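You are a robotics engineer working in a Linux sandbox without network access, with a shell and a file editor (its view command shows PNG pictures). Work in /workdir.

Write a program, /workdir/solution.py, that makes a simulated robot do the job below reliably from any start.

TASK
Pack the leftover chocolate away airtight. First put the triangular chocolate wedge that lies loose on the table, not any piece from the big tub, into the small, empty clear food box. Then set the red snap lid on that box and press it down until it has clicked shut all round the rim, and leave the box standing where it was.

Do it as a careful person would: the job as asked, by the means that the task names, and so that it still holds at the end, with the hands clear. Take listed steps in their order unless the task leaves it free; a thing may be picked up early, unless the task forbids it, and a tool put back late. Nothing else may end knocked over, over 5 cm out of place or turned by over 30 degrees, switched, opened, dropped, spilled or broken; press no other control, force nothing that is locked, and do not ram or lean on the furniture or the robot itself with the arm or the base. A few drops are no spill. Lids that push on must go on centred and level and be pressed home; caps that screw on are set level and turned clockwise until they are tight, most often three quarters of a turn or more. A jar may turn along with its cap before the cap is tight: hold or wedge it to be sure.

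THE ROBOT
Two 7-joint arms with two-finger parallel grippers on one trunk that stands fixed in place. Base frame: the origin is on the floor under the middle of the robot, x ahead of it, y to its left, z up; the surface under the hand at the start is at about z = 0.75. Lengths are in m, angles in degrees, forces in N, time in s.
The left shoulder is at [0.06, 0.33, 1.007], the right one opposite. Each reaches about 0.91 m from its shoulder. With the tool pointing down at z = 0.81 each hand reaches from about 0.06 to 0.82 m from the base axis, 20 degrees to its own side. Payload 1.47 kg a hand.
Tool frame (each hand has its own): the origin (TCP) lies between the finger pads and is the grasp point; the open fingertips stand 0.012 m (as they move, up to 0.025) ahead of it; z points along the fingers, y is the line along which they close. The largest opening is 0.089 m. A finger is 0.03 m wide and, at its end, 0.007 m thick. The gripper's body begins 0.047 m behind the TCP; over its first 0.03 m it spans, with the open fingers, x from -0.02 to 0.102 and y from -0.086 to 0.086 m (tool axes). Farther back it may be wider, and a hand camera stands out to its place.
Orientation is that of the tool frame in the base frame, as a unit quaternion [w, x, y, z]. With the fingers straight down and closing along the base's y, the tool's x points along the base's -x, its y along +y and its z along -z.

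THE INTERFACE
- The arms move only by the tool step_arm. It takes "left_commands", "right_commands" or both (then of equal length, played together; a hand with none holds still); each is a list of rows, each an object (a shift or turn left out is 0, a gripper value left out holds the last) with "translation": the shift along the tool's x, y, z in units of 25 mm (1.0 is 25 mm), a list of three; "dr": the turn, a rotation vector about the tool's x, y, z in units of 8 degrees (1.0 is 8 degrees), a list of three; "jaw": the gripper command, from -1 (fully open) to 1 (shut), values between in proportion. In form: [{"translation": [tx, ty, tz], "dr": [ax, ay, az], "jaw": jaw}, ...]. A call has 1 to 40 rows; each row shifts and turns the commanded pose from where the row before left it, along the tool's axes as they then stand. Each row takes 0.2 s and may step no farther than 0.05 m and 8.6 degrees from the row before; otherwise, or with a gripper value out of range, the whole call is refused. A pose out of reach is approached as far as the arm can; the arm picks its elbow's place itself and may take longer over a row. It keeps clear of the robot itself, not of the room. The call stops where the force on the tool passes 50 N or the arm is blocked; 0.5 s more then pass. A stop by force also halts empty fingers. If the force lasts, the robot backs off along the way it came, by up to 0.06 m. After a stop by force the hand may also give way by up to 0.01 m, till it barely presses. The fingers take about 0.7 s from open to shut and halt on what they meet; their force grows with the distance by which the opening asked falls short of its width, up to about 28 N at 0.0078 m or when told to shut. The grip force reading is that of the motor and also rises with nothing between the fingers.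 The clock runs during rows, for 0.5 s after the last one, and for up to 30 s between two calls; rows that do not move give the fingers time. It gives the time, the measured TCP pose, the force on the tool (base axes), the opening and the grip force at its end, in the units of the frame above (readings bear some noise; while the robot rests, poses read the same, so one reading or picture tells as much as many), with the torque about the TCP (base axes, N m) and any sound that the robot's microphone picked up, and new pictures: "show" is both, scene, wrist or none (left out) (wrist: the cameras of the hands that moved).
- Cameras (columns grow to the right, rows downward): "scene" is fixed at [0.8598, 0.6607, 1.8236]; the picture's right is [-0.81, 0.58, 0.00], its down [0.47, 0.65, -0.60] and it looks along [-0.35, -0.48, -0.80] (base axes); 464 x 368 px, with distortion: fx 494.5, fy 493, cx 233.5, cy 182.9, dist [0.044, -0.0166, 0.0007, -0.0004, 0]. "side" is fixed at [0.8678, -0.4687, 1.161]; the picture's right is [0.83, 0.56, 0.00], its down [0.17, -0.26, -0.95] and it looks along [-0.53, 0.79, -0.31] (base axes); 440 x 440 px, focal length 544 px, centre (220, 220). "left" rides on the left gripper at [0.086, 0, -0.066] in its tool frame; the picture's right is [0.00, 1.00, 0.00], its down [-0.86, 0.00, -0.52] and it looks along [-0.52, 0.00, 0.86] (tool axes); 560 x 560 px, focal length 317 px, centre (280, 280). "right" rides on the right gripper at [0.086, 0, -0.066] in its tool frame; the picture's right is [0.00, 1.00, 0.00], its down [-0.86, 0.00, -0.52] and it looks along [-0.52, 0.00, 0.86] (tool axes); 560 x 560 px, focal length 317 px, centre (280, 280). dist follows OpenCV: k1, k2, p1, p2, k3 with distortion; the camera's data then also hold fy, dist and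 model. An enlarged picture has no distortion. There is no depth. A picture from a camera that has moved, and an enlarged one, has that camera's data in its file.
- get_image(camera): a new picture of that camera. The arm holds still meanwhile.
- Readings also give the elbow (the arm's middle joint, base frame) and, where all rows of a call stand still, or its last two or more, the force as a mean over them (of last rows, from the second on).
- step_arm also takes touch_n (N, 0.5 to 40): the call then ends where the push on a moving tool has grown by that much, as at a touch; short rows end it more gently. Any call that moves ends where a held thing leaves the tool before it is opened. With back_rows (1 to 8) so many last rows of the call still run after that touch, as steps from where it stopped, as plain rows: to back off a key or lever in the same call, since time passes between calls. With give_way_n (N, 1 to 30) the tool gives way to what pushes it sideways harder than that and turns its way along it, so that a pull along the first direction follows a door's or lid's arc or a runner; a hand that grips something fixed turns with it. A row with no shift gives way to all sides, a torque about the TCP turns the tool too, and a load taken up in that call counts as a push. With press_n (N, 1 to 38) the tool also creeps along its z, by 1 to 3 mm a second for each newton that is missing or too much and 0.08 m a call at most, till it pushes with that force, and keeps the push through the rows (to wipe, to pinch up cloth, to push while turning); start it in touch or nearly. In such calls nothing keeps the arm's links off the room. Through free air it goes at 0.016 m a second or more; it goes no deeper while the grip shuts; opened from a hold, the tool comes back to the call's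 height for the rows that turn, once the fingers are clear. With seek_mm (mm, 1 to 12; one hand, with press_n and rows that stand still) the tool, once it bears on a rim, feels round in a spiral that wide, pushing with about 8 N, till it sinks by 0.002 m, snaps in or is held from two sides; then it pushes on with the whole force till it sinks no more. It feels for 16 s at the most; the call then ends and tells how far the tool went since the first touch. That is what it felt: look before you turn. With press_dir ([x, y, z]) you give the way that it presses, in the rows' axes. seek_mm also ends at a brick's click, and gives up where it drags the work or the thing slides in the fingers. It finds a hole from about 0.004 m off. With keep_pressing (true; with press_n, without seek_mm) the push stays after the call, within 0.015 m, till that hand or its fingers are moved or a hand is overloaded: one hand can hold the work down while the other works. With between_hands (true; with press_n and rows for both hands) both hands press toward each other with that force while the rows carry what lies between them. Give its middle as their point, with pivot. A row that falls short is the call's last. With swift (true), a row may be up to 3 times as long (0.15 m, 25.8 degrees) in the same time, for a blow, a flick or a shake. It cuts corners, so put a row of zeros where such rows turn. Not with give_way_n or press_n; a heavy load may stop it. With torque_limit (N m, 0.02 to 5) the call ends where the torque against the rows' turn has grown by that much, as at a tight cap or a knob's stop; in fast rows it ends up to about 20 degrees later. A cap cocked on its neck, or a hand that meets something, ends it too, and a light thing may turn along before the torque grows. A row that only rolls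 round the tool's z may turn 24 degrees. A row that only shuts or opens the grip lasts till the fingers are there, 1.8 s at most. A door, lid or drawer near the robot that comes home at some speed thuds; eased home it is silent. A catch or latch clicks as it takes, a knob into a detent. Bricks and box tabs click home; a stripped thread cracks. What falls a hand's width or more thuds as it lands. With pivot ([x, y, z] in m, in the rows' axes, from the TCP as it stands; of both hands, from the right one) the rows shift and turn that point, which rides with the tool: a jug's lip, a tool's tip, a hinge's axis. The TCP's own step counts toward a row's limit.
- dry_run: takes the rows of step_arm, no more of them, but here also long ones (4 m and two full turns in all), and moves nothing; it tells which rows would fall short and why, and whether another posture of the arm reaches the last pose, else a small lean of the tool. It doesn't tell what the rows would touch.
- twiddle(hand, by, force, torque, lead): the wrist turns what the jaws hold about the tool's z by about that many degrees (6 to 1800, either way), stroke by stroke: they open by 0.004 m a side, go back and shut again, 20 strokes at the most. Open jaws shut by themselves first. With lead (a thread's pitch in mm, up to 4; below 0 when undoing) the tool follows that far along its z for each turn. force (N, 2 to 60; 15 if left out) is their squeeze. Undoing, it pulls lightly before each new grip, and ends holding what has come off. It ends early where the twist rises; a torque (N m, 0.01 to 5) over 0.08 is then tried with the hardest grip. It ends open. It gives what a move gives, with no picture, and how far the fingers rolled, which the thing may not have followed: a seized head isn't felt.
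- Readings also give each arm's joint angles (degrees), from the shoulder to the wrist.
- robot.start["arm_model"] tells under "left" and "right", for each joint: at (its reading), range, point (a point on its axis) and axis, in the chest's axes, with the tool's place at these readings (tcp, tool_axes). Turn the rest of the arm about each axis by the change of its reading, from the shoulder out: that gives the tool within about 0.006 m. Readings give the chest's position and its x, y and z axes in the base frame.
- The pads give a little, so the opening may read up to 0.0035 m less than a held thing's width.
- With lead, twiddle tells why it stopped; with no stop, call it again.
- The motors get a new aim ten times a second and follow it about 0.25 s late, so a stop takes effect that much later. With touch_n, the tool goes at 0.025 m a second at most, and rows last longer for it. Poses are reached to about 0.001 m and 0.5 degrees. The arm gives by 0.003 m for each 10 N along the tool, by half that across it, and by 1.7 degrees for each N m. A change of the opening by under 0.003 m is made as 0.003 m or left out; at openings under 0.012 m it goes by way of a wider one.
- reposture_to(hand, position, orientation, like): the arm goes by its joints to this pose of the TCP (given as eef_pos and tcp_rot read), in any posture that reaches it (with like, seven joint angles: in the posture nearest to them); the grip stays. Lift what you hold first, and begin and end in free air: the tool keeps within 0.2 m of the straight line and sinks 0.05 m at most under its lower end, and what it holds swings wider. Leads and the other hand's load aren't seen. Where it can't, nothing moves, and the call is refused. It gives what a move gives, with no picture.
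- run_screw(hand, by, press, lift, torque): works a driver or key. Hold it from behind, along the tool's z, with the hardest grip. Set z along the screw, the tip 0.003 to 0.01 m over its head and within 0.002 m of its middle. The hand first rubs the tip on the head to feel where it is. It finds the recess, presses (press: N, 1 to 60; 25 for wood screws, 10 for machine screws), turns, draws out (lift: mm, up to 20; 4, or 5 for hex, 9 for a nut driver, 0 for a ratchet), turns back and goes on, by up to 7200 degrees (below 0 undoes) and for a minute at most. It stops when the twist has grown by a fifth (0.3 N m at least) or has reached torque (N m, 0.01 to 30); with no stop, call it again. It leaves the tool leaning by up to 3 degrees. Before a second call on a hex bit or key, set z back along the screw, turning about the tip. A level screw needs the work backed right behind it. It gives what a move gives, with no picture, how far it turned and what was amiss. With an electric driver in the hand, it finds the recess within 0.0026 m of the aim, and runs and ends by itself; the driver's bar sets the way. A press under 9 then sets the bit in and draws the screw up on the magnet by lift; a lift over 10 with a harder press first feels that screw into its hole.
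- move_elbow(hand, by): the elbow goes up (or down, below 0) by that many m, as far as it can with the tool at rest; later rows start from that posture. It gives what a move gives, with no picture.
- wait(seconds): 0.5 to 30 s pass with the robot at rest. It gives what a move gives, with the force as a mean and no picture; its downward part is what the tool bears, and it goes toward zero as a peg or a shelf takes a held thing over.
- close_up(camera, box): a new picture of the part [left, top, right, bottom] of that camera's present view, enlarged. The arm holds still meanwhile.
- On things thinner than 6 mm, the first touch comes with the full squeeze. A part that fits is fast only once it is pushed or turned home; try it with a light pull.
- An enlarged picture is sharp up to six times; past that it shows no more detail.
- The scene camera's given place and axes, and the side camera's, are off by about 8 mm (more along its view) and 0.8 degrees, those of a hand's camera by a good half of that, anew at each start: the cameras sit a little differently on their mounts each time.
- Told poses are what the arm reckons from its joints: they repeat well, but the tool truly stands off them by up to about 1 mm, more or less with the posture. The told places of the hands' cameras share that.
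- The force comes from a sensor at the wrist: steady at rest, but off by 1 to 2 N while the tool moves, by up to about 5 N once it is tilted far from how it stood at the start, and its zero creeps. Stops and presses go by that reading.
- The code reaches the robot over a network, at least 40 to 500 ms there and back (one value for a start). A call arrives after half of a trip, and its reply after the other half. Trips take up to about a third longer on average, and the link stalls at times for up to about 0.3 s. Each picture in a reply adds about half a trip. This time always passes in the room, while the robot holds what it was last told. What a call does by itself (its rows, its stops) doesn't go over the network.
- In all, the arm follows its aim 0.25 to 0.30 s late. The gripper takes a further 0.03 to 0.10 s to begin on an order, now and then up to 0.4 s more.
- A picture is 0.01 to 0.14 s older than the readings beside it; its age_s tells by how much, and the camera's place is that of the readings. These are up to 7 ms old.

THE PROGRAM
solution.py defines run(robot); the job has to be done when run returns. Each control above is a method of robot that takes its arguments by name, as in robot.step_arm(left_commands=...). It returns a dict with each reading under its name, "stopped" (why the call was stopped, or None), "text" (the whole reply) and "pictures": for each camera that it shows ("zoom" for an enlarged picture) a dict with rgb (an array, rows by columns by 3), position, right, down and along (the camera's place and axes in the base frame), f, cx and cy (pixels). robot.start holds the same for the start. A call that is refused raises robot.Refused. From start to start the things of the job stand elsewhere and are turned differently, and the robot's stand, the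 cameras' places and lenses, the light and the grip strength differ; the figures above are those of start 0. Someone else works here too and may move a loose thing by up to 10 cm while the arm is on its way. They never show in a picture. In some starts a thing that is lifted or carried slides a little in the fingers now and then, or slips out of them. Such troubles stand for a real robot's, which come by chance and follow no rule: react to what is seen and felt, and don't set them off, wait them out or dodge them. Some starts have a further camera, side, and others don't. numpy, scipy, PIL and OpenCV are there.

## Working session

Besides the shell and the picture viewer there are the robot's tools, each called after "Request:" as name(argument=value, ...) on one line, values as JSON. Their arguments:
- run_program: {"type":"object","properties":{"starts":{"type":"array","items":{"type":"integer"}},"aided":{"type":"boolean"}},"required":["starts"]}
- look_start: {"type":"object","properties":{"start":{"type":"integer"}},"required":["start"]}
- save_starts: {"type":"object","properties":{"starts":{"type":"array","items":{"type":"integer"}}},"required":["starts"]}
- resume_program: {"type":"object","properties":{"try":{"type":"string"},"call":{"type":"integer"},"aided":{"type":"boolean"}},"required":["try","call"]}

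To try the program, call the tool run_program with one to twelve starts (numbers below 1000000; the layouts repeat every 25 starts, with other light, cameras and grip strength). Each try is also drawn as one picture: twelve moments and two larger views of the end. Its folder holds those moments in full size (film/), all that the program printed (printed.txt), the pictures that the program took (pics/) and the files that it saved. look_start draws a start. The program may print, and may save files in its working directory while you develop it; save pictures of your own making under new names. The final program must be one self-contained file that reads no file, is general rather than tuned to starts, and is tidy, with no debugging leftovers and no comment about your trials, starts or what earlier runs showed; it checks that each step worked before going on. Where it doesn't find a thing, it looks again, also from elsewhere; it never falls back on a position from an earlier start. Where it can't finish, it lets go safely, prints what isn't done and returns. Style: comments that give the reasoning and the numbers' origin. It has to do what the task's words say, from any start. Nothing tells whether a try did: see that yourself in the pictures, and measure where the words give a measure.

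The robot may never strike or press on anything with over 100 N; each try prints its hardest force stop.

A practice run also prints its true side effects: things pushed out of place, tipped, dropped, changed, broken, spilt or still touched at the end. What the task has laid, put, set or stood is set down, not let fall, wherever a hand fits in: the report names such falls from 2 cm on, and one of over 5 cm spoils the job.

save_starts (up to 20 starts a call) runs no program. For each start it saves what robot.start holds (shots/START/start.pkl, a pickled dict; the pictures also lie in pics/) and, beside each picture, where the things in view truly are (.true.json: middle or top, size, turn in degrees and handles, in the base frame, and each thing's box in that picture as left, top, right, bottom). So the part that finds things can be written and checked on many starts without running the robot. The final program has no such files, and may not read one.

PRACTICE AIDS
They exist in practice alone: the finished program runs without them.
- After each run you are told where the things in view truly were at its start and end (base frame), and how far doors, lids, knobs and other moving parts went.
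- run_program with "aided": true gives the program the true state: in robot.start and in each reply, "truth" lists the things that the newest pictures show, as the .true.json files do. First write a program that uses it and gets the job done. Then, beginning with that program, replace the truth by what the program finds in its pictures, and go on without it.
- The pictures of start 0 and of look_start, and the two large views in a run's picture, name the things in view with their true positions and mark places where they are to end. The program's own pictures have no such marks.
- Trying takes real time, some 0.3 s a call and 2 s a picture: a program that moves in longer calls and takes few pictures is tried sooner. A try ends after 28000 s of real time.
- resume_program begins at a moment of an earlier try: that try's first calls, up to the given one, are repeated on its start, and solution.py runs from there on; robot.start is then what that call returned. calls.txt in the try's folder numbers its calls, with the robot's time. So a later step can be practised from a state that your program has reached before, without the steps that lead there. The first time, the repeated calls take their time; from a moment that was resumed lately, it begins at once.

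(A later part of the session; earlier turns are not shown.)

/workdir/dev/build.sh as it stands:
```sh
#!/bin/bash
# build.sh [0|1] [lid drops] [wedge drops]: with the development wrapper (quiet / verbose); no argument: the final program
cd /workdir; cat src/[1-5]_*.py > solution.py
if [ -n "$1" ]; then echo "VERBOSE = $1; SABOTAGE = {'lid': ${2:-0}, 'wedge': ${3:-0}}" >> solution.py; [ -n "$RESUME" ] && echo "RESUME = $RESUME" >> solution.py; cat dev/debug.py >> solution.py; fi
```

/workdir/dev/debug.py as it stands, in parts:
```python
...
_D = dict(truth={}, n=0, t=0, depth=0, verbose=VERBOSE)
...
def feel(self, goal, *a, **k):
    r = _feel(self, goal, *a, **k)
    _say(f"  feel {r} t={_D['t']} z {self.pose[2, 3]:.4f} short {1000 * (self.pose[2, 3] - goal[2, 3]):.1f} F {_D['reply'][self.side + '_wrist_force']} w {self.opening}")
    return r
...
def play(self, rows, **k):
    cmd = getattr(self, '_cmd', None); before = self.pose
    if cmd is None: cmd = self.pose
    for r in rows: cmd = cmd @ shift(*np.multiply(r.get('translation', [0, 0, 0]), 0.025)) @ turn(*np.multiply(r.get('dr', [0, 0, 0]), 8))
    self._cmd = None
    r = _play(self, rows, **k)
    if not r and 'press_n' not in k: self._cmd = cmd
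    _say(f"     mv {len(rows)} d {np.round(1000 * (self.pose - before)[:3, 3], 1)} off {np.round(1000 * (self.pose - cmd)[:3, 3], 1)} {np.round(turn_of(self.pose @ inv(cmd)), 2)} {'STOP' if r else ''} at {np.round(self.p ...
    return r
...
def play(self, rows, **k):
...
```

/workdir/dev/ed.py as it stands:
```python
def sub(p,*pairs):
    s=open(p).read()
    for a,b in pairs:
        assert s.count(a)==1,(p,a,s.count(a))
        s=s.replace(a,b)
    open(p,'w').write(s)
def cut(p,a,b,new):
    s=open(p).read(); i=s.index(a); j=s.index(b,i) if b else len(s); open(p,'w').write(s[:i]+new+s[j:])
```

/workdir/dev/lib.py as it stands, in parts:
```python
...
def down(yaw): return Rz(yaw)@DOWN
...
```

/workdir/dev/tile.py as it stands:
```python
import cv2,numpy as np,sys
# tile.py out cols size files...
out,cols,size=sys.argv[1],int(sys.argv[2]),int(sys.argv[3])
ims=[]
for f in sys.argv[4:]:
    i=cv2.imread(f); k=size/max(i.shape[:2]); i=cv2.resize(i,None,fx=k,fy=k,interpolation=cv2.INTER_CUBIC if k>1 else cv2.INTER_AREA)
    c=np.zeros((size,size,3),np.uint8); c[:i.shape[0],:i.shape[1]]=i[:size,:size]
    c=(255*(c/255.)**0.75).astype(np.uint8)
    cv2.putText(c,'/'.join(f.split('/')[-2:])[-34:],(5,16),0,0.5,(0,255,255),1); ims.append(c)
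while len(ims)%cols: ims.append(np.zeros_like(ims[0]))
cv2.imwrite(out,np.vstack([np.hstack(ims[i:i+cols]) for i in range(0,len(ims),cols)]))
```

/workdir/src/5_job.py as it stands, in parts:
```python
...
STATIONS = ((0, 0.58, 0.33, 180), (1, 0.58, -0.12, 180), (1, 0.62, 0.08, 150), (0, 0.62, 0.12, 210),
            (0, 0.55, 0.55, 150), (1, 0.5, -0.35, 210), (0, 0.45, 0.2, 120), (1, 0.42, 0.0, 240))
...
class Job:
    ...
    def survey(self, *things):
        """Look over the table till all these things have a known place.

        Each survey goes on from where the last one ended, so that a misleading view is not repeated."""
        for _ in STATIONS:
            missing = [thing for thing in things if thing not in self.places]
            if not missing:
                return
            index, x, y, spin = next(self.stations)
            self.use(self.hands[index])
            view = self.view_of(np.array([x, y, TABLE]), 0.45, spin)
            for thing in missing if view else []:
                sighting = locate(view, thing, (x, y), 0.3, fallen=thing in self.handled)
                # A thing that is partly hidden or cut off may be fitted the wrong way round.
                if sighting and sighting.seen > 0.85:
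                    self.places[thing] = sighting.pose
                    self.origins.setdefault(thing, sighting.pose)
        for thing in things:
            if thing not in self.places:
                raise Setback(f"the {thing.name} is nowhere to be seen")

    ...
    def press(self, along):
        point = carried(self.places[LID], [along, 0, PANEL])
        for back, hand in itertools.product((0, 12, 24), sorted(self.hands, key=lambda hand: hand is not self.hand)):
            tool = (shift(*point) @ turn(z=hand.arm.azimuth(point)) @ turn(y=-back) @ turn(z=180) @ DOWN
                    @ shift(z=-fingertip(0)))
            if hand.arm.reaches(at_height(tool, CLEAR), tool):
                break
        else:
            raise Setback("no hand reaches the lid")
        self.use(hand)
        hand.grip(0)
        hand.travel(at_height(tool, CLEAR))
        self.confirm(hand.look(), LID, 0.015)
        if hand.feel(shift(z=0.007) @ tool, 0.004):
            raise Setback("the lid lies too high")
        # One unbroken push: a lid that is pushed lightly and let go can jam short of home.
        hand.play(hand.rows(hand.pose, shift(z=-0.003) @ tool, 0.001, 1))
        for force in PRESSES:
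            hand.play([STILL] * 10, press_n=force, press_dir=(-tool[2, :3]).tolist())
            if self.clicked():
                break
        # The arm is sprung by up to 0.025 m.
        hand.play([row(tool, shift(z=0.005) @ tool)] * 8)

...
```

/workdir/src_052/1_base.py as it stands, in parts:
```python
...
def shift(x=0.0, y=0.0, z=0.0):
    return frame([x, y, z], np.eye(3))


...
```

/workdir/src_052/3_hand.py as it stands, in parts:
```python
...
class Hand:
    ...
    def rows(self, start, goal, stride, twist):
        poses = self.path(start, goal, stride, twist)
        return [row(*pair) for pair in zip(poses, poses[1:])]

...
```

```bash
cd /workdir; grep -n "snap" -B16 -A5 runs/052_start122/log.txt | cut -c1-160; echo; grep -v " mv " runs/052_start103/log.txt | sed -n '/take.*lid/,$p' | head -34 | cut -c1-150
```

```text
75-     mv 4 d [-2.1  0.5 -3.9] off [-1.   1.5 -0.6] [0.04 0.15 0.19]  at [0.6059 0.1219 0.8426] w 0.0121 t 121.1
76-  feel False t=121.1 z 0.8426 short -0.2 F [0.0, 0.2, -0.5] w 0.0121
77- v15 look_past lid seen 0.61 sup 0.98 col 1.00 at [0.6222 0.1624 0.7931] yaw 157.8 tilt 0.2 err [ 0.2  0.3 -0.6] -0.2 truetilt 1 
78-let_go t=121.1 left
79-     mv 2 d [0.1 0.2 2.6] off [-0.9  1.7  0. ] [0.04 0.15 0.19]  at [0.606  0.1221 0.8452] w 0.0121 t 122.3
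80-     mv 2 d [-0.2  0.  -0.1] off [-1.1  1.7 -0.1] [-0.07 -0.41  0.19]  at [0.6058 0.1221 0.8451] w 0.0239 t 123.6
81-     mv 5 d [ 0.7 -0.1 10. ] off [-0.4  1.6 -0.1] [-0.07 -0.41  0.19]  at [0.6065 0.122  0.8551] w 0.0239 t 125.3
82-     mv 4 d [-0.3  0.  24.6] off [-0.8  1.6 -0.4] [-0.07 -0.41  0.19]  at [0.6062 0.122  0.8797] w 0.0239 t 126.7
83-     mv 6 d [-34.4  55.4 126.3] off [-1.2  1.5 -0.5] [ 0.07 -0.4  -0.05]  at [0.5718 0.1774 1.006 ] w 0.0239 t 128.6
84- v16 locate lid seen 0.86 sup 1.00 col 1.00 at [0.623  0.1617 0.7922] yaw 157.4 tilt 0.6 err [ 1.  -0.1 -0.5] 0.4 truetilt 0
85-press t=128.6 left 0
86-     mv 2 d [ 0.2 -0.3 -0.2] off [-1.   1.2 -0.7] [ 0.2  -0.3  -0.03]  at [0.572  0.1771 1.0058] w 0.0 t 130.8
87-     mv 5 d [  50.   -15.6 -126. ] off [-1.3  1.2 -0.7] [ 0.2  -0.3  -0.19]  at [0.622  0.1615 0.8798] w 0.0 t 132.4
88- v17 confirm lid seen 0.85 sup 0.90 col 1.00 at [0.6226 0.1622 0.7918] yaw 157.5 tilt 0.3 err [ 0.5  0.2 -0.9] 0.5 truetilt 0 
89-     mv 9 d [  1.9   0.4 -33.1] off [-0.1  1.3 -0.8] [ 0.2  -0.3   0.12]  at [0.6239 0.1619 0.8467] w 0.0 t 135.1
90-  feel False t=135.1 z 0.8467 short -0.1 F [-0.9, -0.2, 0.2] w 0.0
91:   heard t=137.8 snap
92-     mv 10 d [-0.7  0.1 -7.1] off [0.2 1.4 2. ] [ 0.17 -0.53 -0.04]  at [0.6232 0.162  0.8396] w 0.0 t 137.8
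93-     mv 10 d [ 1.8 -0.8 -0.5] off [2.  0.6 1.5] [ 0.02 -0.74 -0.04]  at [0.625  0.1612 0.8391] w 0.0 t 140.4
94-     mv 8 d [-1.8  1.5 25.7] off [ -1.5   1.4 -14.3] [ 0.08  0.57 -0.  ]  at [0.6232 0.1627 0.8648] w 0.0 t 142.7
95-press t=142.7 left 0.045
96-     mv 2 d [-0.5 -0.1 -0.1] off [ -2.    1.3 -14.4] [ 0.1   0.68 -0.  ]  at [0.6227 0.1626 0.8647] w 0.0 t 143.8

take t=83.7 left lid
 plan right cost 0.0 tool tilt 0 at [0.    0.042 0.049] relay False
 v11 locate box seen 1.00 sup 0.94 col 1.00 at [ 0.7041 -0.0565  0.75  ] yaw 97.9 tilt 0.0 err [-2.9 -0.5  0.5] -0.1 truetilt 0
 v12 calibrate box seen 1.00 sup 0.90 col 1.00 at [ 0.7073 -0.0564  0.75  ] yaw 97.9 tilt 0.0 err [ 0.3 -0.4  0.5] -0.1 truetilt 0 mount [ 0.8 -2.7  2
 v13 calibrate box seen 1.00 sup 0.90 col 1.00 at [ 0.7072 -0.0563  0.75  ] yaw 98.2 tilt 0.0 err [ 0.2 -0.3  0.5] 0.2 truetilt 0 mount [ 0.6 -3.5  2.
 v14 locate lid seen 1.00 sup 1.00 col 1.00 at [ 0.5445 -0.2001  0.7505] yaw 90.0 tilt 0.3 err [ 0.4 -0.2  0.8] 0.0 truetilt 0
 plan right cost 0.0 tool tilt 0 at [0.    0.042 0.049] relay False
  feel False t=115.3 z 0.8439 short -0.1 F [0.2, 0.1, 0.3] w 0.0276
 v15 confirm lid seen 0.90 sup 0.96 col 1.00 at [ 0.5445 -0.2     0.75  ] yaw 90.1 tilt 0.3 err [0.6 0.1 0.3] 0.1 truetilt 0 
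  feel False t=118.3 z 0.8063 short 0.6 F [0.3, 0.0, 0.3] w 0.0276
  feel True t=122.2 z 0.7984 short 5.7 F [0.1, 0.1, 0.8] w 0.0276
 v16 confirm lid seen 0.75 sup 0.92 col 0.99 at [ 0.5447 -0.2006  0.7497] yaw 90.1 tilt 0.4 err [ 0.8 -0.6 -0. ] 0.1 truetilt 0 
  SETBACK t=128.1 v16 the lid slipped out of the fingers
 v17 locate lid seen 0.89 sup 1.00 col 1.00 at [ 0.5437 -0.2003  0.7506] yaw 90.0 tilt 0.2 err [ 0.7 -0.4  0.9] -0.0 truetilt 0
   FELL rel [ 0.12  -0.182] z 0.768 yaw -8 tilt 0 box [0.707, -0.056] -82.0
take t=134.5 right lid
 plan right cost 0.0 tool tilt 0 at [0.    0.042 0.049] relay False
 v18 locate lid seen 1.00 sup 1.00 col 1.00 at [ 0.5437 -0.2002  0.7507] yaw 90.0 tilt 0.2 err [ 0.7 -0.3  1. ] -0.0 truetilt 0
 plan right cost 0.0 tool tilt 0 at [0.    0.042 0.049] relay False
  feel False t=144.9 z 0.8441 short -0.1 F [0.3, 0.3, 0.5] w 0.0281
 v19 confirm lid seen 0.90 sup 1.00 col 1.00 at [ 0.5433 -0.1998  0.7499] yaw 90.1 tilt 0.5 err [0.4 0.1 0.2] 0.1 truetilt 0 
  feel False t=147.9 z 0.8053 short -0.2 F [0.0, 0.1, 0.2] w 0.0281
  feel True t=151.7 z 0.7981 short 5.6 F [-0.2, 0.0, 0.7] w 0.0281
 v20 confirm lid seen 0.74 sup 1.00 col 1.00 at [ 0.5436 -0.2     0.7496] yaw 90.0 tilt 0.2 err [ 0.6 -0.1 -0.1] -0.0 truetilt 0 
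  SETBACK t=157.8 v20 the lid slipped out of the fingers
 v21 locate lid seen 0.86 sup 1.00 col 1.00 at [ 0.5408 -0.1999  0.7506] yaw 90.3 tilt 0.3 err [ 0.8 -0.   0.9] 0.3 truetilt 0
   FELL rel [ 0.119 -0.185] z 0.768 yaw -8 tilt 0 box [0.707, -0.056] -82.0
take t=163.4 right lid
 plan right cost 0.5 tool tilt 0 at [-0.03   0.042  0.049] relay False
 v22 locate lid seen 1.00 sup 1.00 col 1.00 at [ 0.5408 -0.1997  0.7508] yaw 90.3 tilt 0.2 err [0.8 0.2 1.1] 0.3 truetilt 0
 plan right cost 0.5 tool tilt 0 at [-0.03   0.042  0.049] relay False
  feel False t=174.6 z 0.8431 short -1.0 F [0.0, 0.1, 0.3] w 0.0281
 v23 confirm lid seen 0.87 sup 0.99 col 1.00 at [ 0.541  -0.1999  0.75  ] yaw 90.5 tilt 0.1 err [1.  0.1 0.3] 0.5 truetilt 0 
  feel False t=177.6 z 0.8057 short 0.1 F [-0.2, -0.1, 0.4] w 0.0281
```

```bash
cd /workdir; grep -E " 13[57]\.[0-9] s" runs/052_start122/calls.txt; cat > solution.py <<'EOF'
def run(robot):
    side = 'left' if robot.start['left_eef_pos'][2] < robot.start['right_eef_pos'][2] else 'right'
    out = []
    def go(d, n=2, rows=1, **k):
        r = robot.step_arm(**{side + '_commands': [{'translation': [0, 0, d / 25 / rows]}] * rows + [{'translation': [0, 0, 0]}] * n}, **k)
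        out.append(f"{1000 * (r[side + '_eef_pos'][2] - 0.83):.1f}/{r[side + '_wrist_force'][2]:.1f}" + (f" {r['heard']}" if r.get('heard') else ''))
        return r[side + '_wrist_force'][2]
    f0 = go(5)
    for limit in (0.4, 1.0, 1.8, 2.6, 3.5, 5):
        for i in range(30):
            if go(0.3) - f0 > limit: break
        del out[-i - 1:-2]
        go(-3 - limit / 1.5); out.append('|')
        if any('snap' in o for o in out): break
        go(1.5)
    robot.step_arm(**{side + '_commands': [{'translation': [0, 0, -1]}] * 6})
    print(' '.join(out))
EOF
```

```text
66 135.1 s step_arm
67 137.8 s step_arm
```

Request:
resume_program(try="052_start122", call=66)

```text
start 122: the program ran to its end; ended at 151 s after 12 calls; force stops 0; side effects: none; picture: runs/053_start122/film.png
truly, at the start (base frame, m): chocolate wedge middle [0.6, 0.326, 0.761], turned 153.0 degrees; food box middle [0.623, 0.161, 0.78], turned 158.0 degrees; lid middle [0.65, -0.096, 0.768], turned -90.0 degrees
truly, at the end (base frame, m): chocolate wedge middle [0.612, 0.162, 0.765], turned -128.0 degrees; food box middle [0.622, 0.162, 0.78], turned 157.0 degrees; lid middle [0.622, 0.162, 0.811], turned -23.0 degrees; chopping board middle [0.908, 0.275, 0.754], turned -93.0 degrees; cartridge lever middle [0.969, 0.187, 0.784], slid to 0.034 (shut 0.0, open 0.034); gas knob middle [0.969, 0.243, 0.798], turned to 0.0 degrees (shut 0.0, open 170.0); foil wrapper middle [0.968, 0.023, 0.751], its own corners [[0.919, 0.031, 0.751], [0.947, -0.022, 0.751], [1.017, 0.015, 0.75], [0.989, 0.068, 0.751]], 100% lying open; foil wrapper middle [0.971, 0.017, 0.751], its own corners [[0.921, 0.013, 0.751], [0.961, -0.032, 0.751], [1.021, 0.02, 0.751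], [0.982, 0.066, 0.751]], 100% lying open
truly, parts that move: cartridge lever slides from 0 (shut) to 34 (open) mm: 34 at the start, 34 to 34 on the way, 34 at the end; gas knob turns from 0 (shut) to 170 (open) degrees: 0 at the start, 0 to 0 on the way, 0 at the end; kitchen scale tare button slides from 0 (shut) to 2 (open) mm: -0 at the start, -0 to -0 on the way, -0 at the end
11.9/-0.1 10.0/0.0 9.5/1.3 12.5/0.0 snap |
```

```bash
cd /workdir; cat > /tmp/e.py <<'EOF'
exec(open('dev/ed.py').read())
sub('src/5_job.py',
('''        # One unbroken push: a lid that is pushed lightly and let go can jam short of home.
        hand.play(hand.rows(hand.pose, shift(z=-0.003) @ tool, 0.001, 1))
''','''        # One firm, unbroken push, for a lid that is only dabbed at catches a millimetre short of home.
        # The arm yields, so aiming 9 mm too deep gives 12 to 30 N; from there the force is set by feel.
        hand.play(hand.rows(hand.pose, shift(z=-0.009) @ tool, 0.0035, 1))
'''))
sub('dev/debug.py',
('''w {self.opening} t {_D['t']}") if''','''w {self.opening} Fz {_D['reply'][self.side + '_wrist_force'][2]} t {_D['t']}") if'''))
EOF
python /tmp/e.py; dev/build.sh 0
```

```text
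(no output)
```

Request:
run_program(starts=[122,112,113,114,115,116,117,118], aided=true)

```text
start 122: the program ran to its end; ended at 177 s after 90 calls; force stops 0; side effects: none; picture: runs/054_start122/film.png
truly, at the start (base frame, m): chocolate wedge middle [0.6, 0.326, 0.761], turned 153.0 degrees; food box middle [0.623, 0.161, 0.78], turned 158.0 degrees; lid middle [0.65, -0.096, 0.768], turned -90.0 degrees
truly, at the end (base frame, m): chocolate wedge middle [0.615, 0.16, 0.765], turned -127.0 degrees; food box middle [0.625, 0.16, 0.78], turned 158.0 degrees
Done: the wedge is in the box and the lid has clicked shut.
end t=177.0 pictures 20 lid [0.625, 0.16, 0.809] -22.0

start 112: the program ran to its end; ended at 215 s after 106 calls; force stops 0; side effects: none; picture: runs/054_start112/film.png
truly, at the start (base frame, m): chocolate wedge middle [0.603, 0.267, 0.761], turned -103.0 degrees; food box middle [0.451, 0.043, 0.78], turned 92.0 degrees; lid middle [0.55, -0.14, 0.768], turned -90.0 degrees
truly, at the end (base frame, m): chocolate wedge middle [0.461, 0.038, 0.765], turned -15.0 degrees; food box middle [0.453, 0.046, 0.78], turned 92.0 degrees
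truly, parts that move: kitchen scale tare button slides from 0 (shut) to 2 (open) mm: -0 at the start, -0 to -0 on the way, -0 at the end; gas knob turns from 0 (shut) to 170 (open) degrees: 0 at the start, 0 to 0 on the way, 0 at the end; cartridge lever slides from 0 (shut) to 34 (open) mm: 34 at the start, 34 to 34 on the way, 34 at the end
  SETBACK t=31.7 v5 the box is not where it was seen
Done: the wedge is in the box and the lid has clicked shut.
end t=214.8 pictures 27 lid [0.453, 0.046, 0.809] -88.0

start 113: the program ran to its end; ended at 316 s after 170 calls; force stops 0; side effects: none; picture: runs/054_start113/film.png
truly, at the start (base frame, m): chocolate wedge middle [0.448, 0.031, 0.761], turned -97.0 degrees; food box middle [0.46, 0.285, 0.78], turned 11.0 degrees; lid middle [0.55, -0.129, 0.768], turned -90.0 degrees; chopping board middle [0.808, 0.275, 0.754], turned -93.0 degrees; dessert spoon middle [0.828, 0.449, 0.764], turned -89.0 degrees
truly, at the end (base frame, m): chocolate wedge middle [0.457, 0.275, 0.765], turned -94.0 degrees; food box middle [0.463, 0.285, 0.78], turned 11.0 degrees; lid middle [0.463, 0.285, 0.809], turned 11.0 degrees
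   TRUTH t=106.8 lid [0.551, -0.129, 0.768] -89.0 -> [0.565, -0.108, 0.768] -83.0 tilt 0
   FELL rel [ 0.028 -0.406] z 0.768 yaw 86 tilt 0 box [0.46, 0.285] 11.0
   FELL rel [ 0.038 -0.383] z 0.768 yaw -86 tilt 0 box [0.46, 0.285] 11.0
   FELL rel [ 0.031 -0.384] z 0.768 yaw -86 tilt 0 box [0.46, 0.285] 11.0
   FELL rel [ 0.033 -0.334] z 0.768 yaw -67 tilt 0 box [0.46, 0.285] 11.0
   FELL rel [ 0.032 -0.169] z 0.768 yaw -22 tilt 0 box [0.46, 0.285] 11.0
Done: the wedge is in the box and the lid has clicked shut.
end t=316.4 pictures 40 lid [0.463, 0.285, 0.809] 11.0

start 114: the program ran to its end; ended at 211 s after 96 calls; force stops 0; side effects: none; picture: runs/054_start114/film.png
truly, at the start (base frame, m): chocolate wedge middle [0.631, 0.071, 0.761], turned -144.0 degrees; food box middle [0.491, 0.033, 0.78], turned -104.0 degrees; lid middle [0.532, -0.2, 0.768], turned -90.0 degrees
truly, at the end (base frame, m): chocolate wedge middle [0.49, 0.046, 0.765], turned 151.0 degrees; food box middle [0.493, 0.037, 0.78], turned -104.0 degrees
Done: the wedge is in the box and the lid has clicked shut.
end t=211.1 pictures 23 lid [0.493, 0.037, 0.809] -104.0

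start 115: the program ran to its end; ended at 205 s after 89 calls; force stops 0; side effects: none; picture: runs/054_start115/film.png
truly, at the start (base frame, m): chocolate wedge middle [0.551, 0.316, 0.761], turned -168.0 degrees; food box middle [0.532, 0.214, 0.78], turned -176.0 degrees; lid middle [0.6, -0.037, 0.768], turned -90.0 degrees
truly, at the end (base frame, m): chocolate wedge middle [0.521, 0.213, 0.765], turned 116.0 degrees; food box middle [0.536, 0.213, 0.78], turned -176.0 degrees; lid middle [0.536, 0.213, 0.809], turned 4.0 degrees
Done: the wedge is in the box and the lid has clicked shut.
end t=204.8 pictures 20 lid [0.536, 0.213, 0.809] 4.0

start 116: the program ran to its end; ended at 324 s after 154 calls; force stops 0; side effects: none; picture: runs/054_start116/film.png
truly, at the start (base frame, m): chocolate wedge middle [0.765, 0.42, 0.761], turned -65.0 degrees; food box middle [0.667, 0.127, 0.78], turned -163.0 degrees; lid middle [0.65, -0.102, 0.768], turned -90.0 degrees
truly, at the end (base frame, m): chocolate wedge middle [0.664, 0.117, 0.765], turned -88.0 degrees; food box middle [0.67, 0.126, 0.78], turned -163.0 degrees
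truly, parts that move: gas knob turns from 0 (shut) to 170 (open) degrees: 0 at the start, 0 to 0 on the way, 0 at the end; cartridge lever slides from 0 (shut) to 34 (open) mm: 34 at the start, 34 to 34 on the way, 34 at the end; cartridge cover turns from 0 (shut) to 100 (open) degrees: -0 at the start, -0 to -0 on the way, -0 at the end
   TRUTH t=115.2 lid [0.651, -0.102, 0.768] -90.0 -> [0.652, -0.044, 0.768] -142.0 tilt 0
   FELL rel [0.064 0.159] z 0.768 yaw 21 tilt 0 box [0.667, 0.127] -163.0
   FELL rel [0.065 0.157] z 0.768 yaw 21 tilt 0 box [0.667, 0.127] -163.0
   FELL rel [0.066 0.158] z 0.768 yaw 22 tilt 0 box [0.667, 0.127] -163.0
   FELL rel [0.03  0.122] z 0.768 yaw 2 tilt 0 box [0.667, 0.127] -163.0
Done: the wedge is in the box and the lid has clicked shut.
end t=323.9 pictures 36 lid [0.671, 0.126, 0.811] -163.0

start 117: the program ran to its end; ended at 191 s after 90 calls; force stops 0; side effects: none; picture: runs/054_start117/film.png
truly, at the start (base frame, m): chocolate wedge middle [0.656, 0.554, 0.761], turned -143.0 degrees; food box middle [0.624, 0.203, 0.78], turned -168.0 degrees; lid middle [0.6, -0.023, 0.768], turned -90.0 degrees
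truly, at the end (base frame, m): chocolate wedge middle [0.62, 0.193, 0.765], turned -104.0 degrees; food box middle [0.628, 0.203, 0.78], turned -169.0 degrees
truly, parts that move: gas knob turns from 0 (shut) to 170 (open) degrees: 0 at the start, 0 to 0 on the way, 0 at the end; cartridge cover turns from 0 (shut) to 100 (open) degrees: -0 at the start, -0 to -0 on the way, -0 at the end
Done: the wedge is in the box and the lid has clicked shut.
end t=191.2 pictures 20 lid [0.628, 0.203, 0.809] 11.0

start 118: the program ran to its end; ended at 173 s after 89 calls; force stops 0; side effects: none; picture: runs/054_start118/film.png
truly, at the start (base frame, m): chocolate wedge middle [0.556, -0.022, 0.761], turned 44.0 degrees; food box middle [0.677, 0.092, 0.78], turned 100.0 degrees; lid middle [0.537, -0.2, 0.768], turned -90.0 degrees
truly, at the end (base frame, m): chocolate wedge middle [0.688, 0.083, 0.765], turned -5.0 degrees; food box middle [0.679, 0.091, 0.78], turned 101.0 degrees
truly, parts that move: cartridge lever slides from 0 (shut) to 34 (open) mm: 34 at the start, 34 to 34 on the way, 34 at the end; gas knob turns from 0 (shut) to 170 (open) degrees: 0 at the start, 0 to 0 on the way, 0 at the end
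Done: the wedge is in the box and the lid has clicked shut.
end t=172.8 pictures 20 lid [0.679, 0.091, 0.811] -79.0
```

```bash
cd /workdir; for s in 116 118 117 122; do echo == $s; grep "snap" -B2 -A2 runs/054_start$s/log.txt | cut -c1-150; done; grep -v " mv " runs/054_start112/log.txt | head -9 | cut -c1-150; python dev/tile.py view/a.png 3 460 runs/054_start112/o03.jpg runs/054_start112/o04.jpg runs/054_start112/o05.jpg
```

```text
== 116
     mv 9 d [ -1.2   1.6 -31.7] off [-0.7 -0.4  1. ] [-0.62 -0.43  0.19]  at [0.6674 0.1273 0.8479] w 0.0 Fz -0.4 t 279.4
  feel False t=279.4 z 0.8479 short 1.1 F [-0.2, 0.3, -0.4] w 0.0
   heard t=281.2 snap
     mv 5 d [ 2.7 -0.9 -8.5] off [ 1.1 -1.1  9.6] [-0.53 -0.56  0.12]  at [0.6701 0.1264 0.8394] w 0.0 Fz 10.6 t 281.2
     mv 10 d [ 1.7 -0.6 -0.3] off [ 2.8 -1.7  9.3] [-0.71 -1.    0.11]  at [0.6718 0.1258 0.8391] w 0.0 Fz 21.8 t 284.1
== 118
     mv 9 d [ -1.7  -0.3 -33.8] off [-0.4  0.6  0.1] [ 0.14 -0.27 -0.19]  at [0.6761 0.0942 0.8465] w 0.0 Fz 0.0 t 134.1
  feel False t=134.1 z 0.8465 short -0.6 F [0.3, -0.2, 0.0] w 0.0
   heard t=135.7 snap
     mv 5 d [ 2.3 -1.4 -6.8] off [ 0.9 -0.6  8.7] [-0.01 -0.48  0.  ]  at [0.6784 0.0928 0.8397] w 0.0 Fz 10.7 t 135.7
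     mv 10 d [ 1.  -0.4 -0.4] off [ 1.9 -1.   8.3] [-0.03 -0.59  0.  ]  at [0.6794 0.0924 0.8393] w 0.0 Fz 22.4 t 138.3
== 117
  feel False t=148.2 z 0.8481 short 0.5 F [0.1, 0.1, 0.4] w 0.0
     mv 5 d [ 1.  -0.6 -9.4] off [ 0.9 -0.9  6.9] [-0.46 -0.2  -0.18]  at [0.6258 0.2032 0.8387] w 0.0 Fz 11.8 t 149.9
   heard t=152.9 snap
     mv 10 d [ 0.7 -0.3 -1.1] off [ 1.6 -1.2  5.8] [-0.49 -0.42 -0.07]  at [0.6265 0.2029 0.8376] w 0.0 Fz 21.0 t 152.9
     mv 8 d [-2.2  0.3 25.7] off [ -2.    0.3 -14.3] [-0.18  0.48 -0.  ]  at [0.6243 0.2032 0.8633] w 0.0 Fz 0.0 t 155.3
== 122
     mv 9 d [ -0.1  -1.1 -32.1] off [-0.1  0.5  0.4] [-0.12 -0.01 -0.2 ]  at [0.6233 0.1609 0.8473] w 0.0 Fz -0.2 t 137.3
  feel False t=137.3 z 0.8473 short 0.7 F [-0.8, 0.0, -0.2] w 0.0
   heard t=138.9 snap
     mv 5 d [ 1.5  0.6 -9.3] off [1.3 0.4 7.8] [-0.13 -0.12  0.14]  at [0.6248 0.1615 0.838 ] w 0.0 Fz 11.2 t 138.9
     mv 10 d [ 1.7 -0.3 -0.2] off [3.  0.1 7.6] [-0.17 -0.35  0.25]  at [0.6265 0.1612 0.8378] w 0.0 Fz 22.2 t 141.6
take t=0.0 left wedge
 v1 locate box seen 1.00 sup 0.68 col 0.68 at [0.779  0.5003 0.75  ] yaw 92.2 tilt 0.0 err [328.  457.3   0.5] 0.2 truetilt 0
 v1 locate lid NONE
 v1 locate wedge seen 1.00 sup 1.00 col 0.95 at [0.6019 0.273  0.75  ] yaw -103.2 tilt 0.0 err [ 0.2 -1.8  0.3] -0.2 truetilt 0
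 v2 locate lid seen 1.00 sup 1.00 col 1.00 at [ 0.5456 -0.1418  0.7498] yaw 89.8 tilt 0.3 err [-4.3 -1.9  0. ] -0.2 truetilt 0
 plan left cost 1.0 tool tilt 8 at [-0.003  0.009  0.027] relay False
 v3 locate box NONE
 v4 locate box NONE
 v5 locate box NONE
```

View /workdir/view/a.png

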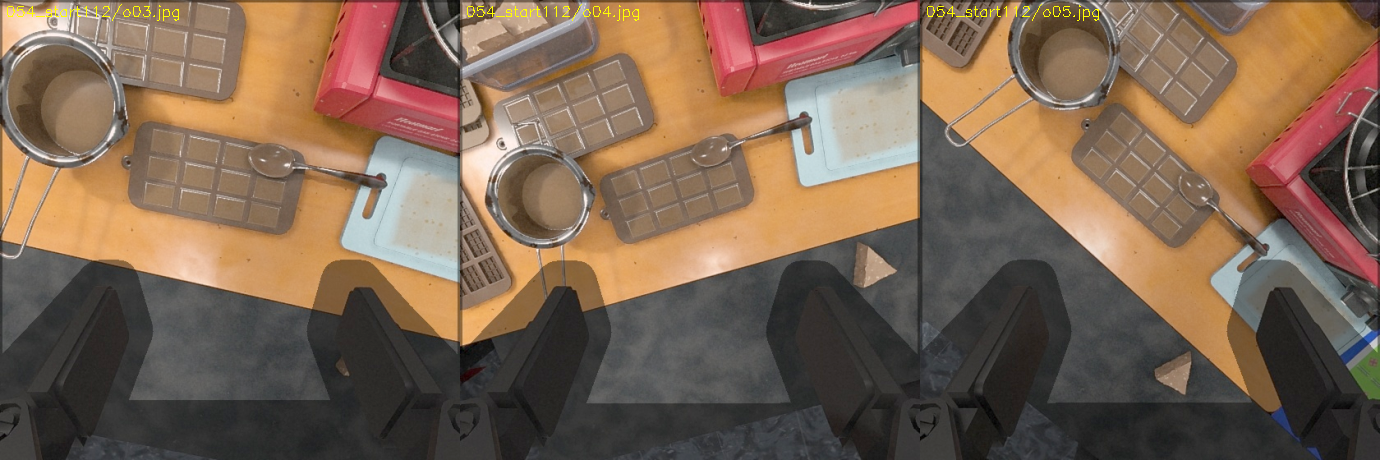

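```bash
cd /workdir; grep -E " 279\.4 s" runs/054_start116/calls.txt; grep -E " 134\.1 s" runs/054_start118/calls.txt; for d in runs/0[34][0-9]_start*; do tail -1 $d/log.txt 2>/dev/null | grep -oE "0\.8(09|1|11)\]"; done | sort | uniq -c; cat > solution.py <<'EOF'
import numpy as np
from scipy.spatial.transform import Rotation
def run(robot):
    side = 'left' if robot.start['left_eef_pos'][2] < robot.start['right_eef_pos'][2] else 'right'
    w, x, y, z = robot.start[side + '_tcp_rot']; down = -Rotation.from_quat([x, y, z, w]).as_matrix()[2]
    out = []
    def go(d, rows, **k):
        r = robot.step_arm(**{side + '_commands': [{'translation': (down * d / 25 / rows).tolist()}] * rows}, **k)
        out.append(f"{1000 * (r[side + '_eef_pos'][2] - 0.83):.1f}/{r[side + '_wrist_force'][2]:.1f}" + (f" {r['heard']}" if r.get('heard') else ''))
    go(4, 2); go(8, 40); go(0, 10, press_n=22, press_dir=down.tolist())
    print(' '.join(out))
EOF
```

```text
131 279.4 s step_arm
66 134.1 s step_arm
     35 0.809]
      3 0.811]
```

Request:
resume_program(try="054_start118", call=66)

```text
start 118: the program ran to its end; ended at 146 s after 3 calls; force stops 0; side effects: food box/cap is still touched; picture: runs/055_start118/film.png
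truly, at the start (base frame, m): chocolate wedge middle [0.556, -0.022, 0.761], turned 44.0 degrees; food box middle [0.677, 0.092, 0.78], turned 100.0 degrees; lid middle [0.537, -0.2, 0.768], turned -90.0 degrees
truly, at the end (base frame, m): chocolate wedge middle [0.688, 0.083, 0.765], turned -5.0 degrees; food box middle [0.679, 0.091, 0.78], turned 100.0 degrees; lid middle [0.679, 0.091, 0.809], turned -80.0 degrees; foil wrapper middle [0.918, 0.023, 0.751], its own corners [[0.869, 0.031, 0.751], [0.897, -0.022, 0.751], [0.967, 0.015, 0.75], [0.939, 0.068, 0.751]], 100% lying open; cartridge lever middle [0.919, 0.187, 0.784], slid to 0.034 (shut 0.0, open 0.034); chopping board middle [0.858, 0.275, 0.754], turned -93.0 degrees; foil wrapper middle [0.921, 0.017, 0.751], its own corners [[0.871, 0.013, 0.751], [0.911, -0.032, 0.751], [0.971, 0.02, 0.751], [0.932, 0.066, 0.751]], 100% lying open; foil wrapper middle [0.924, 0.015, 0.751], its own corners [[0.874, 0.017, 0.751], [0.908, -0.032, 0.751], [0.974, 0.012, 0.751], [0.94, 0.062, 0.751]], 100% lying open; gas knob middle [0.919, 0.243, 0.798], turned to 0.0 degrees (shut 0.0, open 170.0); label sheet middle [0.953, -0.016, 0.75], its own corners [[0.751, 0.128, 0.75], [0.757, -0.169, 0.751], [1.155, -0.161, 0.75], [1.149, 0.136, 0.75]], 100% lying open; label strip middle [0.852, -0.212, 0.751], its own corners [[0.8, -0.181, 0.75], [0.804, -0.249, 0.75], [0.904, -0.243, 0.75], [0.9, -0.176, 0.75]], 100% lying open; gold pouch middle [0.988, -0.102, 0.751], its own corners [[0.917, -0.071, 0.75], [0.931, -0.156, 0.751], [1.059, -0.133, 0.751], [1.045, -0.049, 0.751]], 100% lying open; gold pouch middle [0.991, -0.11, 0.751], its own corners [[0.918, -0.082, 0.751], [0.936, -0.166, 0.751], [1.063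, -0.139, 0.75], [1.046, -0.055, 0.751]], 100% lying open; gold pouch middle [0.995, -0.122, 0.752], its own corners [[0.921, -0.099, 0.752], [0.944, -0.181, 0.751], [1.069, -0.145, 0.75], [1.046, -0.063, 0.751]], 100% lying open; cartridge cover middle [1.067, 0.19, 0.832], turned to -0.0 degrees (shut 0.0, open 100.0); dessert spoon middle [0.878, 0.449, 0.764], turned -89.0 degrees
truly, parts that move: cartridge lever slides from 0 (shut) to 34 (open) mm: 34 at the start, 34 to 34 on the way, 34 at the end; gas knob turns from 0 (shut) to 170 (open) degrees: 0 at the start, 0 to 0 on the way, 0 at the end; cartridge cover turns from 0 (shut) to 100 (open) degrees: -0 at the start, -0 to -0 on the way, -0 at the end; kitchen scale tare button slides from 0 (shut) to 2 (open) mm: -0 at the start, -0 to -0 on the way, -0 at the end
13.1/-0.2 9.6/6.5 8.2/22.1 snap
```

Request:
resume_program(try="054_start116", call=131)

```text
start 116: the program ran to its end; ended at 292 s after 3 calls; force stops 0; side effects: food box/cap is still touched; picture: runs/056_start116/film.png
truly, at the start (base frame, m): chocolate wedge middle [0.765, 0.42, 0.761], turned -65.0 degrees; food box middle [0.667, 0.127, 0.78], turned -163.0 degrees; lid middle [0.65, -0.102, 0.768], turned -90.0 degrees
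truly, at the end (base frame, m): chocolate wedge middle [0.664, 0.116, 0.765], turned -88.0 degrees; food box middle [0.67, 0.125, 0.78], turned -163.0 degrees; lid middle [0.67, 0.125, 0.809], turned -163.0 degrees; chopping board middle [0.908, 0.225, 0.754], turned -93.0 degrees; cartridge lever middle [0.969, 0.137, 0.784], slid to 0.034 (shut 0.0, open 0.034); gas knob middle [0.969, 0.193, 0.798], turned to 0.0 degrees (shut 0.0, open 170.0); foil wrapper middle [0.968, -0.027, 0.751], its own corners [[0.919, -0.019, 0.751], [0.947, -0.072, 0.751], [1.017, -0.035, 0.75], [0.989, 0.018, 0.751]], 100% lying open; foil wrapper middle [0.971, -0.033, 0.751], its own corners [[0.921, -0.037, 0.751], [0.96, -0.082, 0.751], [1.021, -0.03, 0.751], [0.981, 0.016, 0.751]], 100% lying open; foil wrapper middle [0.974, -0.035, 0.751], its own corners [[0.924, -0.033, 0.751], [0.958, -0.082, 0.751], [1.024, -0.038, 0.751], [0.99, 0.012, 0.751]], 100% lying open; label sheet middle [1.003, -0.066, 0.75], its own corners [[0.801, 0.078, 0.75], [0.807, -0.219, 0.751], [1.205, -0.211, 0.75], [1.199, 0.086, 0.75]], 100% lying open; dessert spoon middle [0.928, 0.399, 0.764], turned -89.0 degrees; cartridge cover middle [1.117, 0.14, 0.832], turned to -0.0 degrees (shut 0.0, open 100.0)
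truly, parts that move: gas knob turns from 0 (shut) to 170 (open) degrees: 0 at the start, 0 to 0 on the way, 0 at the end; cartridge lever slides from 0 (shut) to 34 (open) mm: 34 at the start, 34 to 34 on the way, 34 at the end; cartridge cover turns from 0 (shut) to 100 (open) degrees: -0 at the start, -0 to -0 on the way, -0 at the end
13.9/-0.1 9.4/4.5 7.9/21.9 snap
```

Request:
resume_program(try="052_start122", call=66)

```text
start 122: the program ran to its end; ended at 148 s after 3 calls; force stops 0; side effects: food box/cap is still touched; picture: runs/057_start122/film.png
truly, at the start (base frame, m): chocolate wedge middle [0.6, 0.326, 0.761], turned 153.0 degrees; food box middle [0.623, 0.161, 0.78], turned 158.0 degrees; lid middle [0.65, -0.096, 0.768], turned -90.0 degrees
truly, at the end (base frame, m): chocolate wedge middle [0.614, 0.162, 0.765], turned -128.0 degrees; food box middle [0.624, 0.161, 0.78], turned 157.0 degrees; lid middle [0.624, 0.161, 0.809], turned -23.0 degrees; chopping board middle [0.908, 0.275, 0.754], turned -93.0 degrees; foil wrapper middle [0.968, 0.023, 0.751], its own corners [[0.919, 0.031, 0.751], [0.947, -0.022, 0.751], [1.017, 0.015, 0.75], [0.989, 0.068, 0.751]], 100% lying open; foil wrapper middle [0.971, 0.017, 0.751], its own corners [[0.921, 0.013, 0.751], [0.961, -0.032, 0.751], [1.021, 0.02, 0.751], [0.982, 0.066, 0.751]], 100% lying open; foil wrapper middle [0.974, 0.015, 0.751], its own corners [[0.924, 0.017, 0.751], [0.958, -0.032, 0.751], [1.024, 0.012, 0.751], [0.99, 0.062, 0.751]], 100% lying open; label sheet middle [1.003, -0.016, 0.75], its own corners [[0.801, 0.128, 0.75], [0.807, -0.169, 0.751], [1.205, -0.161, 0.75], [1.199, 0.136, 0.75]], 100% lying open
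13.2/-0.1 9.3/6.1 7.9/21.5 snap
```

Request:
resume_program(try="047_start104", call=67)

```text
start 104: the program ran to its end; ended at 145 s after 3 calls; force stops 0; side effects: food box/cap is still touched; picture: runs/058_start104/film.png
truly, at the start (base frame, m): chocolate wedge middle [0.661, 0.259, 0.761], turned 143.0 degrees; food box middle [0.517, 0.192, 0.78], turned -81.0 degrees; lid middle [0.6, -0.086, 0.768], turned -90.0 degrees
truly, at the end (base frame, m): chocolate wedge middle [0.514, 0.2, 0.765], turned 173.0 degrees; food box middle [0.52, 0.191, 0.78], turned -82.0 degrees; lid middle [0.52, 0.191, 0.809], turned -81.0 degrees; chopping board middle [0.858, 0.275, 0.754], turned -93.0 degrees; cartridge lever middle [0.919, 0.187, 0.784], slid to 0.034 (shut 0.0, open 0.034); gas knob middle [0.919, 0.243, 0.798], turned to 0.0 degrees (shut 0.0, open 170.0); foil wrapper middle [0.918, 0.023, 0.751], its own corners [[0.869, 0.031, 0.751], [0.897, -0.022, 0.751], [0.967, 0.015, 0.75], [0.939, 0.068, 0.751]], 100% lying open; foil wrapper middle [0.921, 0.017, 0.751], its own corners [[0.871, 0.013, 0.751], [0.911, -0.032, 0.751], [0.971, 0.02, 0.751], [0.932, 0.066, 0.751]], 100% lying open; foil wrapper middle [0.924, 0.015, 0.751], its own corners [[0.874, 0.017, 0.751], [0.908, -0.032, 0.751], [0.974, 0.012, 0.751], [0.94, 0.062, 0.751]], 100% lying open
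truly, parts that move: gas knob turns from 0 (shut) to 170 (open) degrees: 0 at the start, 0 to 0 on the way, 0 at the end; cartridge lever slides from 0 (shut) to 34 (open) mm: 34 at the start, 34 to 34 on the way, 34 at the end; cartridge cover turns from 0 (shut) to 100 (open) degrees: -0 at the start, -0 to -0 on the way, -0 at the end; kitchen scale tare button slides from 0 (shut) to 2 (open) mm: -0 at the start, -0 to -0 on the way, -0 at the end
12.4/-0.2 9.6/9.4 8.2/22.9 snap
```

```bash
cd /workdir; cat > /tmp/e.py <<'EOF'
exec(open('dev/ed.py').read())
sub('src/5_job.py',
('''        if hand.feel(shift(z=0.007) @ tool, 0.004):
''','''        if hand.feel(shift(z=0.0035) @ tool, 0.004):
'''),
('''        # One firm, unbroken push, for a lid that is only dabbed at catches a millimetre short of home.
        # The arm yields, so aiming 9 mm too deep gives 12 to 30 N; from there the force is set by feel.
        hand.play(hand.rows(hand.pose, shift(z=-0.009) @ tool, 0.0035, 1))
''','''        # A lid that is dabbed at catches a millimetre short of home.  So the fingers come on at 1 mm a
        # second, without a bounce, and the push then only grows.
        hand.play(hand.rows(hand.pose, shift(z=-0.005) @ tool, 0.00022, 1))
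'''),
('''        for _ in STATIONS:
''','''        for count in range(len(STATIONS)):
'''),
('''                # A thing that is partly hidden or cut off may be fitted the wrong way round.
                if sighting and sighting.seen > 0.85:
''','''                # A thing that is partly hidden or cut off may be fitted the wrong way round, and a poor
                # match is taken only if three views have shown nothing better.
                if sighting and sighting.seen > 0.85 and (sighting.support >= 0.8 or count >= 3):
'''))
EOF
python /tmp/e.py; dev/build.sh 0; grep -v " mv " runs/054_start113/log.txt | grep -E "^take|SETB|feel True" | tail -22 | cut -c1-110; grep -B3 "SETBACK" runs/054_start113/log.txt | grep " mv " | cut -c1-140
```

```text
take t=0.0 left wedge
  feel True t=73.4 z 0.7829 short 3.8 F [-0.3, -0.4, 0.7] w 0.0572
take t=83.4 left lid
  feel True t=102.3 z 0.7983 short 5.8 F [-0.2, -0.1, 0.3] w 0.028
  SETBACK t=108.5 v13 the lid slipped out of the fingers
take t=113.2 left lid
  feel True t=130.2 z 0.7980 short 5.7 F [-0.5, -0.3, 0.3] w 0.028
  SETBACK t=136.1 v17 the lid slipped out of the fingers
take t=140.6 left lid
  feel True t=157.3 z 0.7980 short 5.8 F [-0.4, -0.2, 0.1] w 0.028
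  SETBACK t=163.2 v21 the lid slipped out of the fingers
take t=167.6 left lid
  feel True t=184.6 z 0.7981 short 5.5 F [-0.5, 0.6, 0.5] w 0.028
  SETBACK t=191.2 v25 the lid slipped out of the fingers
take t=195.3 left lid
  feel True t=213.1 z 0.7982 short 5.9 F [-0.2, 0.3, 0.7] w 0.028
  SETBACK t=220.6 v29 the lid slipped out of the fingers
take t=225.0 left lid
  feel True t=241.0 z 0.7984 short 5.5 F [-0.5, 0.0, 0.2] w 0.028
     mv 10 d [-0.4  0.1 -0.1] off [-0.4 -0.  -0.1] [0.16 0.   0.16]  at [ 0.5084 -0.1287  0.7992] w 0.012 Fz -0.6 t 106.8
     mv 10 d [-0.7  0.2  0.1] off [-0.5  0.5  0.1] [0.39 0.27 0.  ]  at [ 0.5246 -0.1121  0.7991] w 0.012 Fz 0.1 t 134.5
     mv 2 d [0.  0.1 1. ] off [0.  0.1 0. ] [-0.16 -0.02 -0.  ]  at [ 0.5294 -0.0947  0.799 ] w 0.028 Fz -0.7 t 158.4
     mv 10 d [ 0.  -0.1  0.1] off [ 0.  -0.   0.1] [-0.16 -0.02 -0.  ]  at [ 0.5294 -0.0948  0.7991] w 0.012 Fz -0.6 t 161.6
     mv 10 d [0.  0.  0.1] off [ 0.1 -0.2  0. ] [ 0.09 -0.07  0.  ]  at [ 0.6044 -0.0737  0.7991] w 0.012 Fz -0.3 t 188.9
     mv 10 d [ 0.2 -0.1  0.2] off [0.1 0.3 0.1] [0.42 0.3  0.  ]  at [ 0.522  -0.0596  0.7993] w 0.012 Fz -0.2 t 217.4
```

```bash
cd /workdir; cat > dev/slips.py <<'EOF'
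import re,glob,sys
for log in sorted(glob.glob('runs/0[3-9][0-9]_*/log.txt')+glob.glob('runs/1[0-9][0-9]_*/log.txt')):
    if int(log[5:8])<int(sys.argv[1]): continue
    L=open(log).read().split('\n'); out=[]; thing=None; t0=None; wedge=''
    for i,l in enumerate(L):
        m=re.match(r'take t=\S+ \w+ (\w+)',l)
        if m: thing=m.group(1); t0=None
        m=re.match(r'\s+mv 10 d.* w (\S+) .*t (\S+)$',l)
        if m and 'confirm' in L[i-1] and thing=='lid': t0=float(m.group(2))
        m=re.match(r'\s+feel True.*short (\S+)',l)
        if m and thing=='wedge': wedge=m.group(1)
        m=re.search(r'SETBACK t=(\S+) .*slipped',l)
        if m and t0: out.append(f'{float(m.group(1))-t0:.1f}'); t0=None
        m=re.match(r'let_go t=(\S+)',l)
        if m and t0: out.append(f'({float(m.group(1))-t0:.0f})'); t0=None
    if any(o[0]!='(' for o in out): print(log[5:-8],'wedge',wedge,' '.join(out))
EOF
python dev/slips.py 36
```

```text
039_start2 wedge 3.4 4.2
039_start3 wedge 10.1 1.4 2.6 2.2 1.9 (23) 1.5 3.2 (22)
039_start4 wedge 6.0 4.0 (15)
039_start6 wedge 10.9 3.2 5.6 (18)
041_start16 wedge 3.9 8.1
044_start11 wedge 4.5 8.1
044_start13 wedge 2.9 1.9 1.5 (21)
044_start14 wedge 3.6 1.4 3.1 5.0 (28)
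044_start16 wedge 5.3 2.8 (21)
046_start101 wedge 3.9 6.4 (19)
046_start108 wedge 4.4 2.0 (18)
047_start101 wedge 3.2 (25) 5.0 1.7 3.6 (20)
047_start106 wedge 3.1 4.6 16.4 (14)
052_start103 wedge 4.1 1.6 1.7 (16)
052_start109 wedge 12.5 3.2 (15)
054_start113 wedge 3.8 1.7 1.6 1.6 2.3 3.2 (17)
054_start116 wedge 3.9 3.9 1.9 1.8 4.3 (17)
```

```bash
cd /workdir; cp -r src src_059; dev/build.sh 0 2 2
```

```text
(no output)
```

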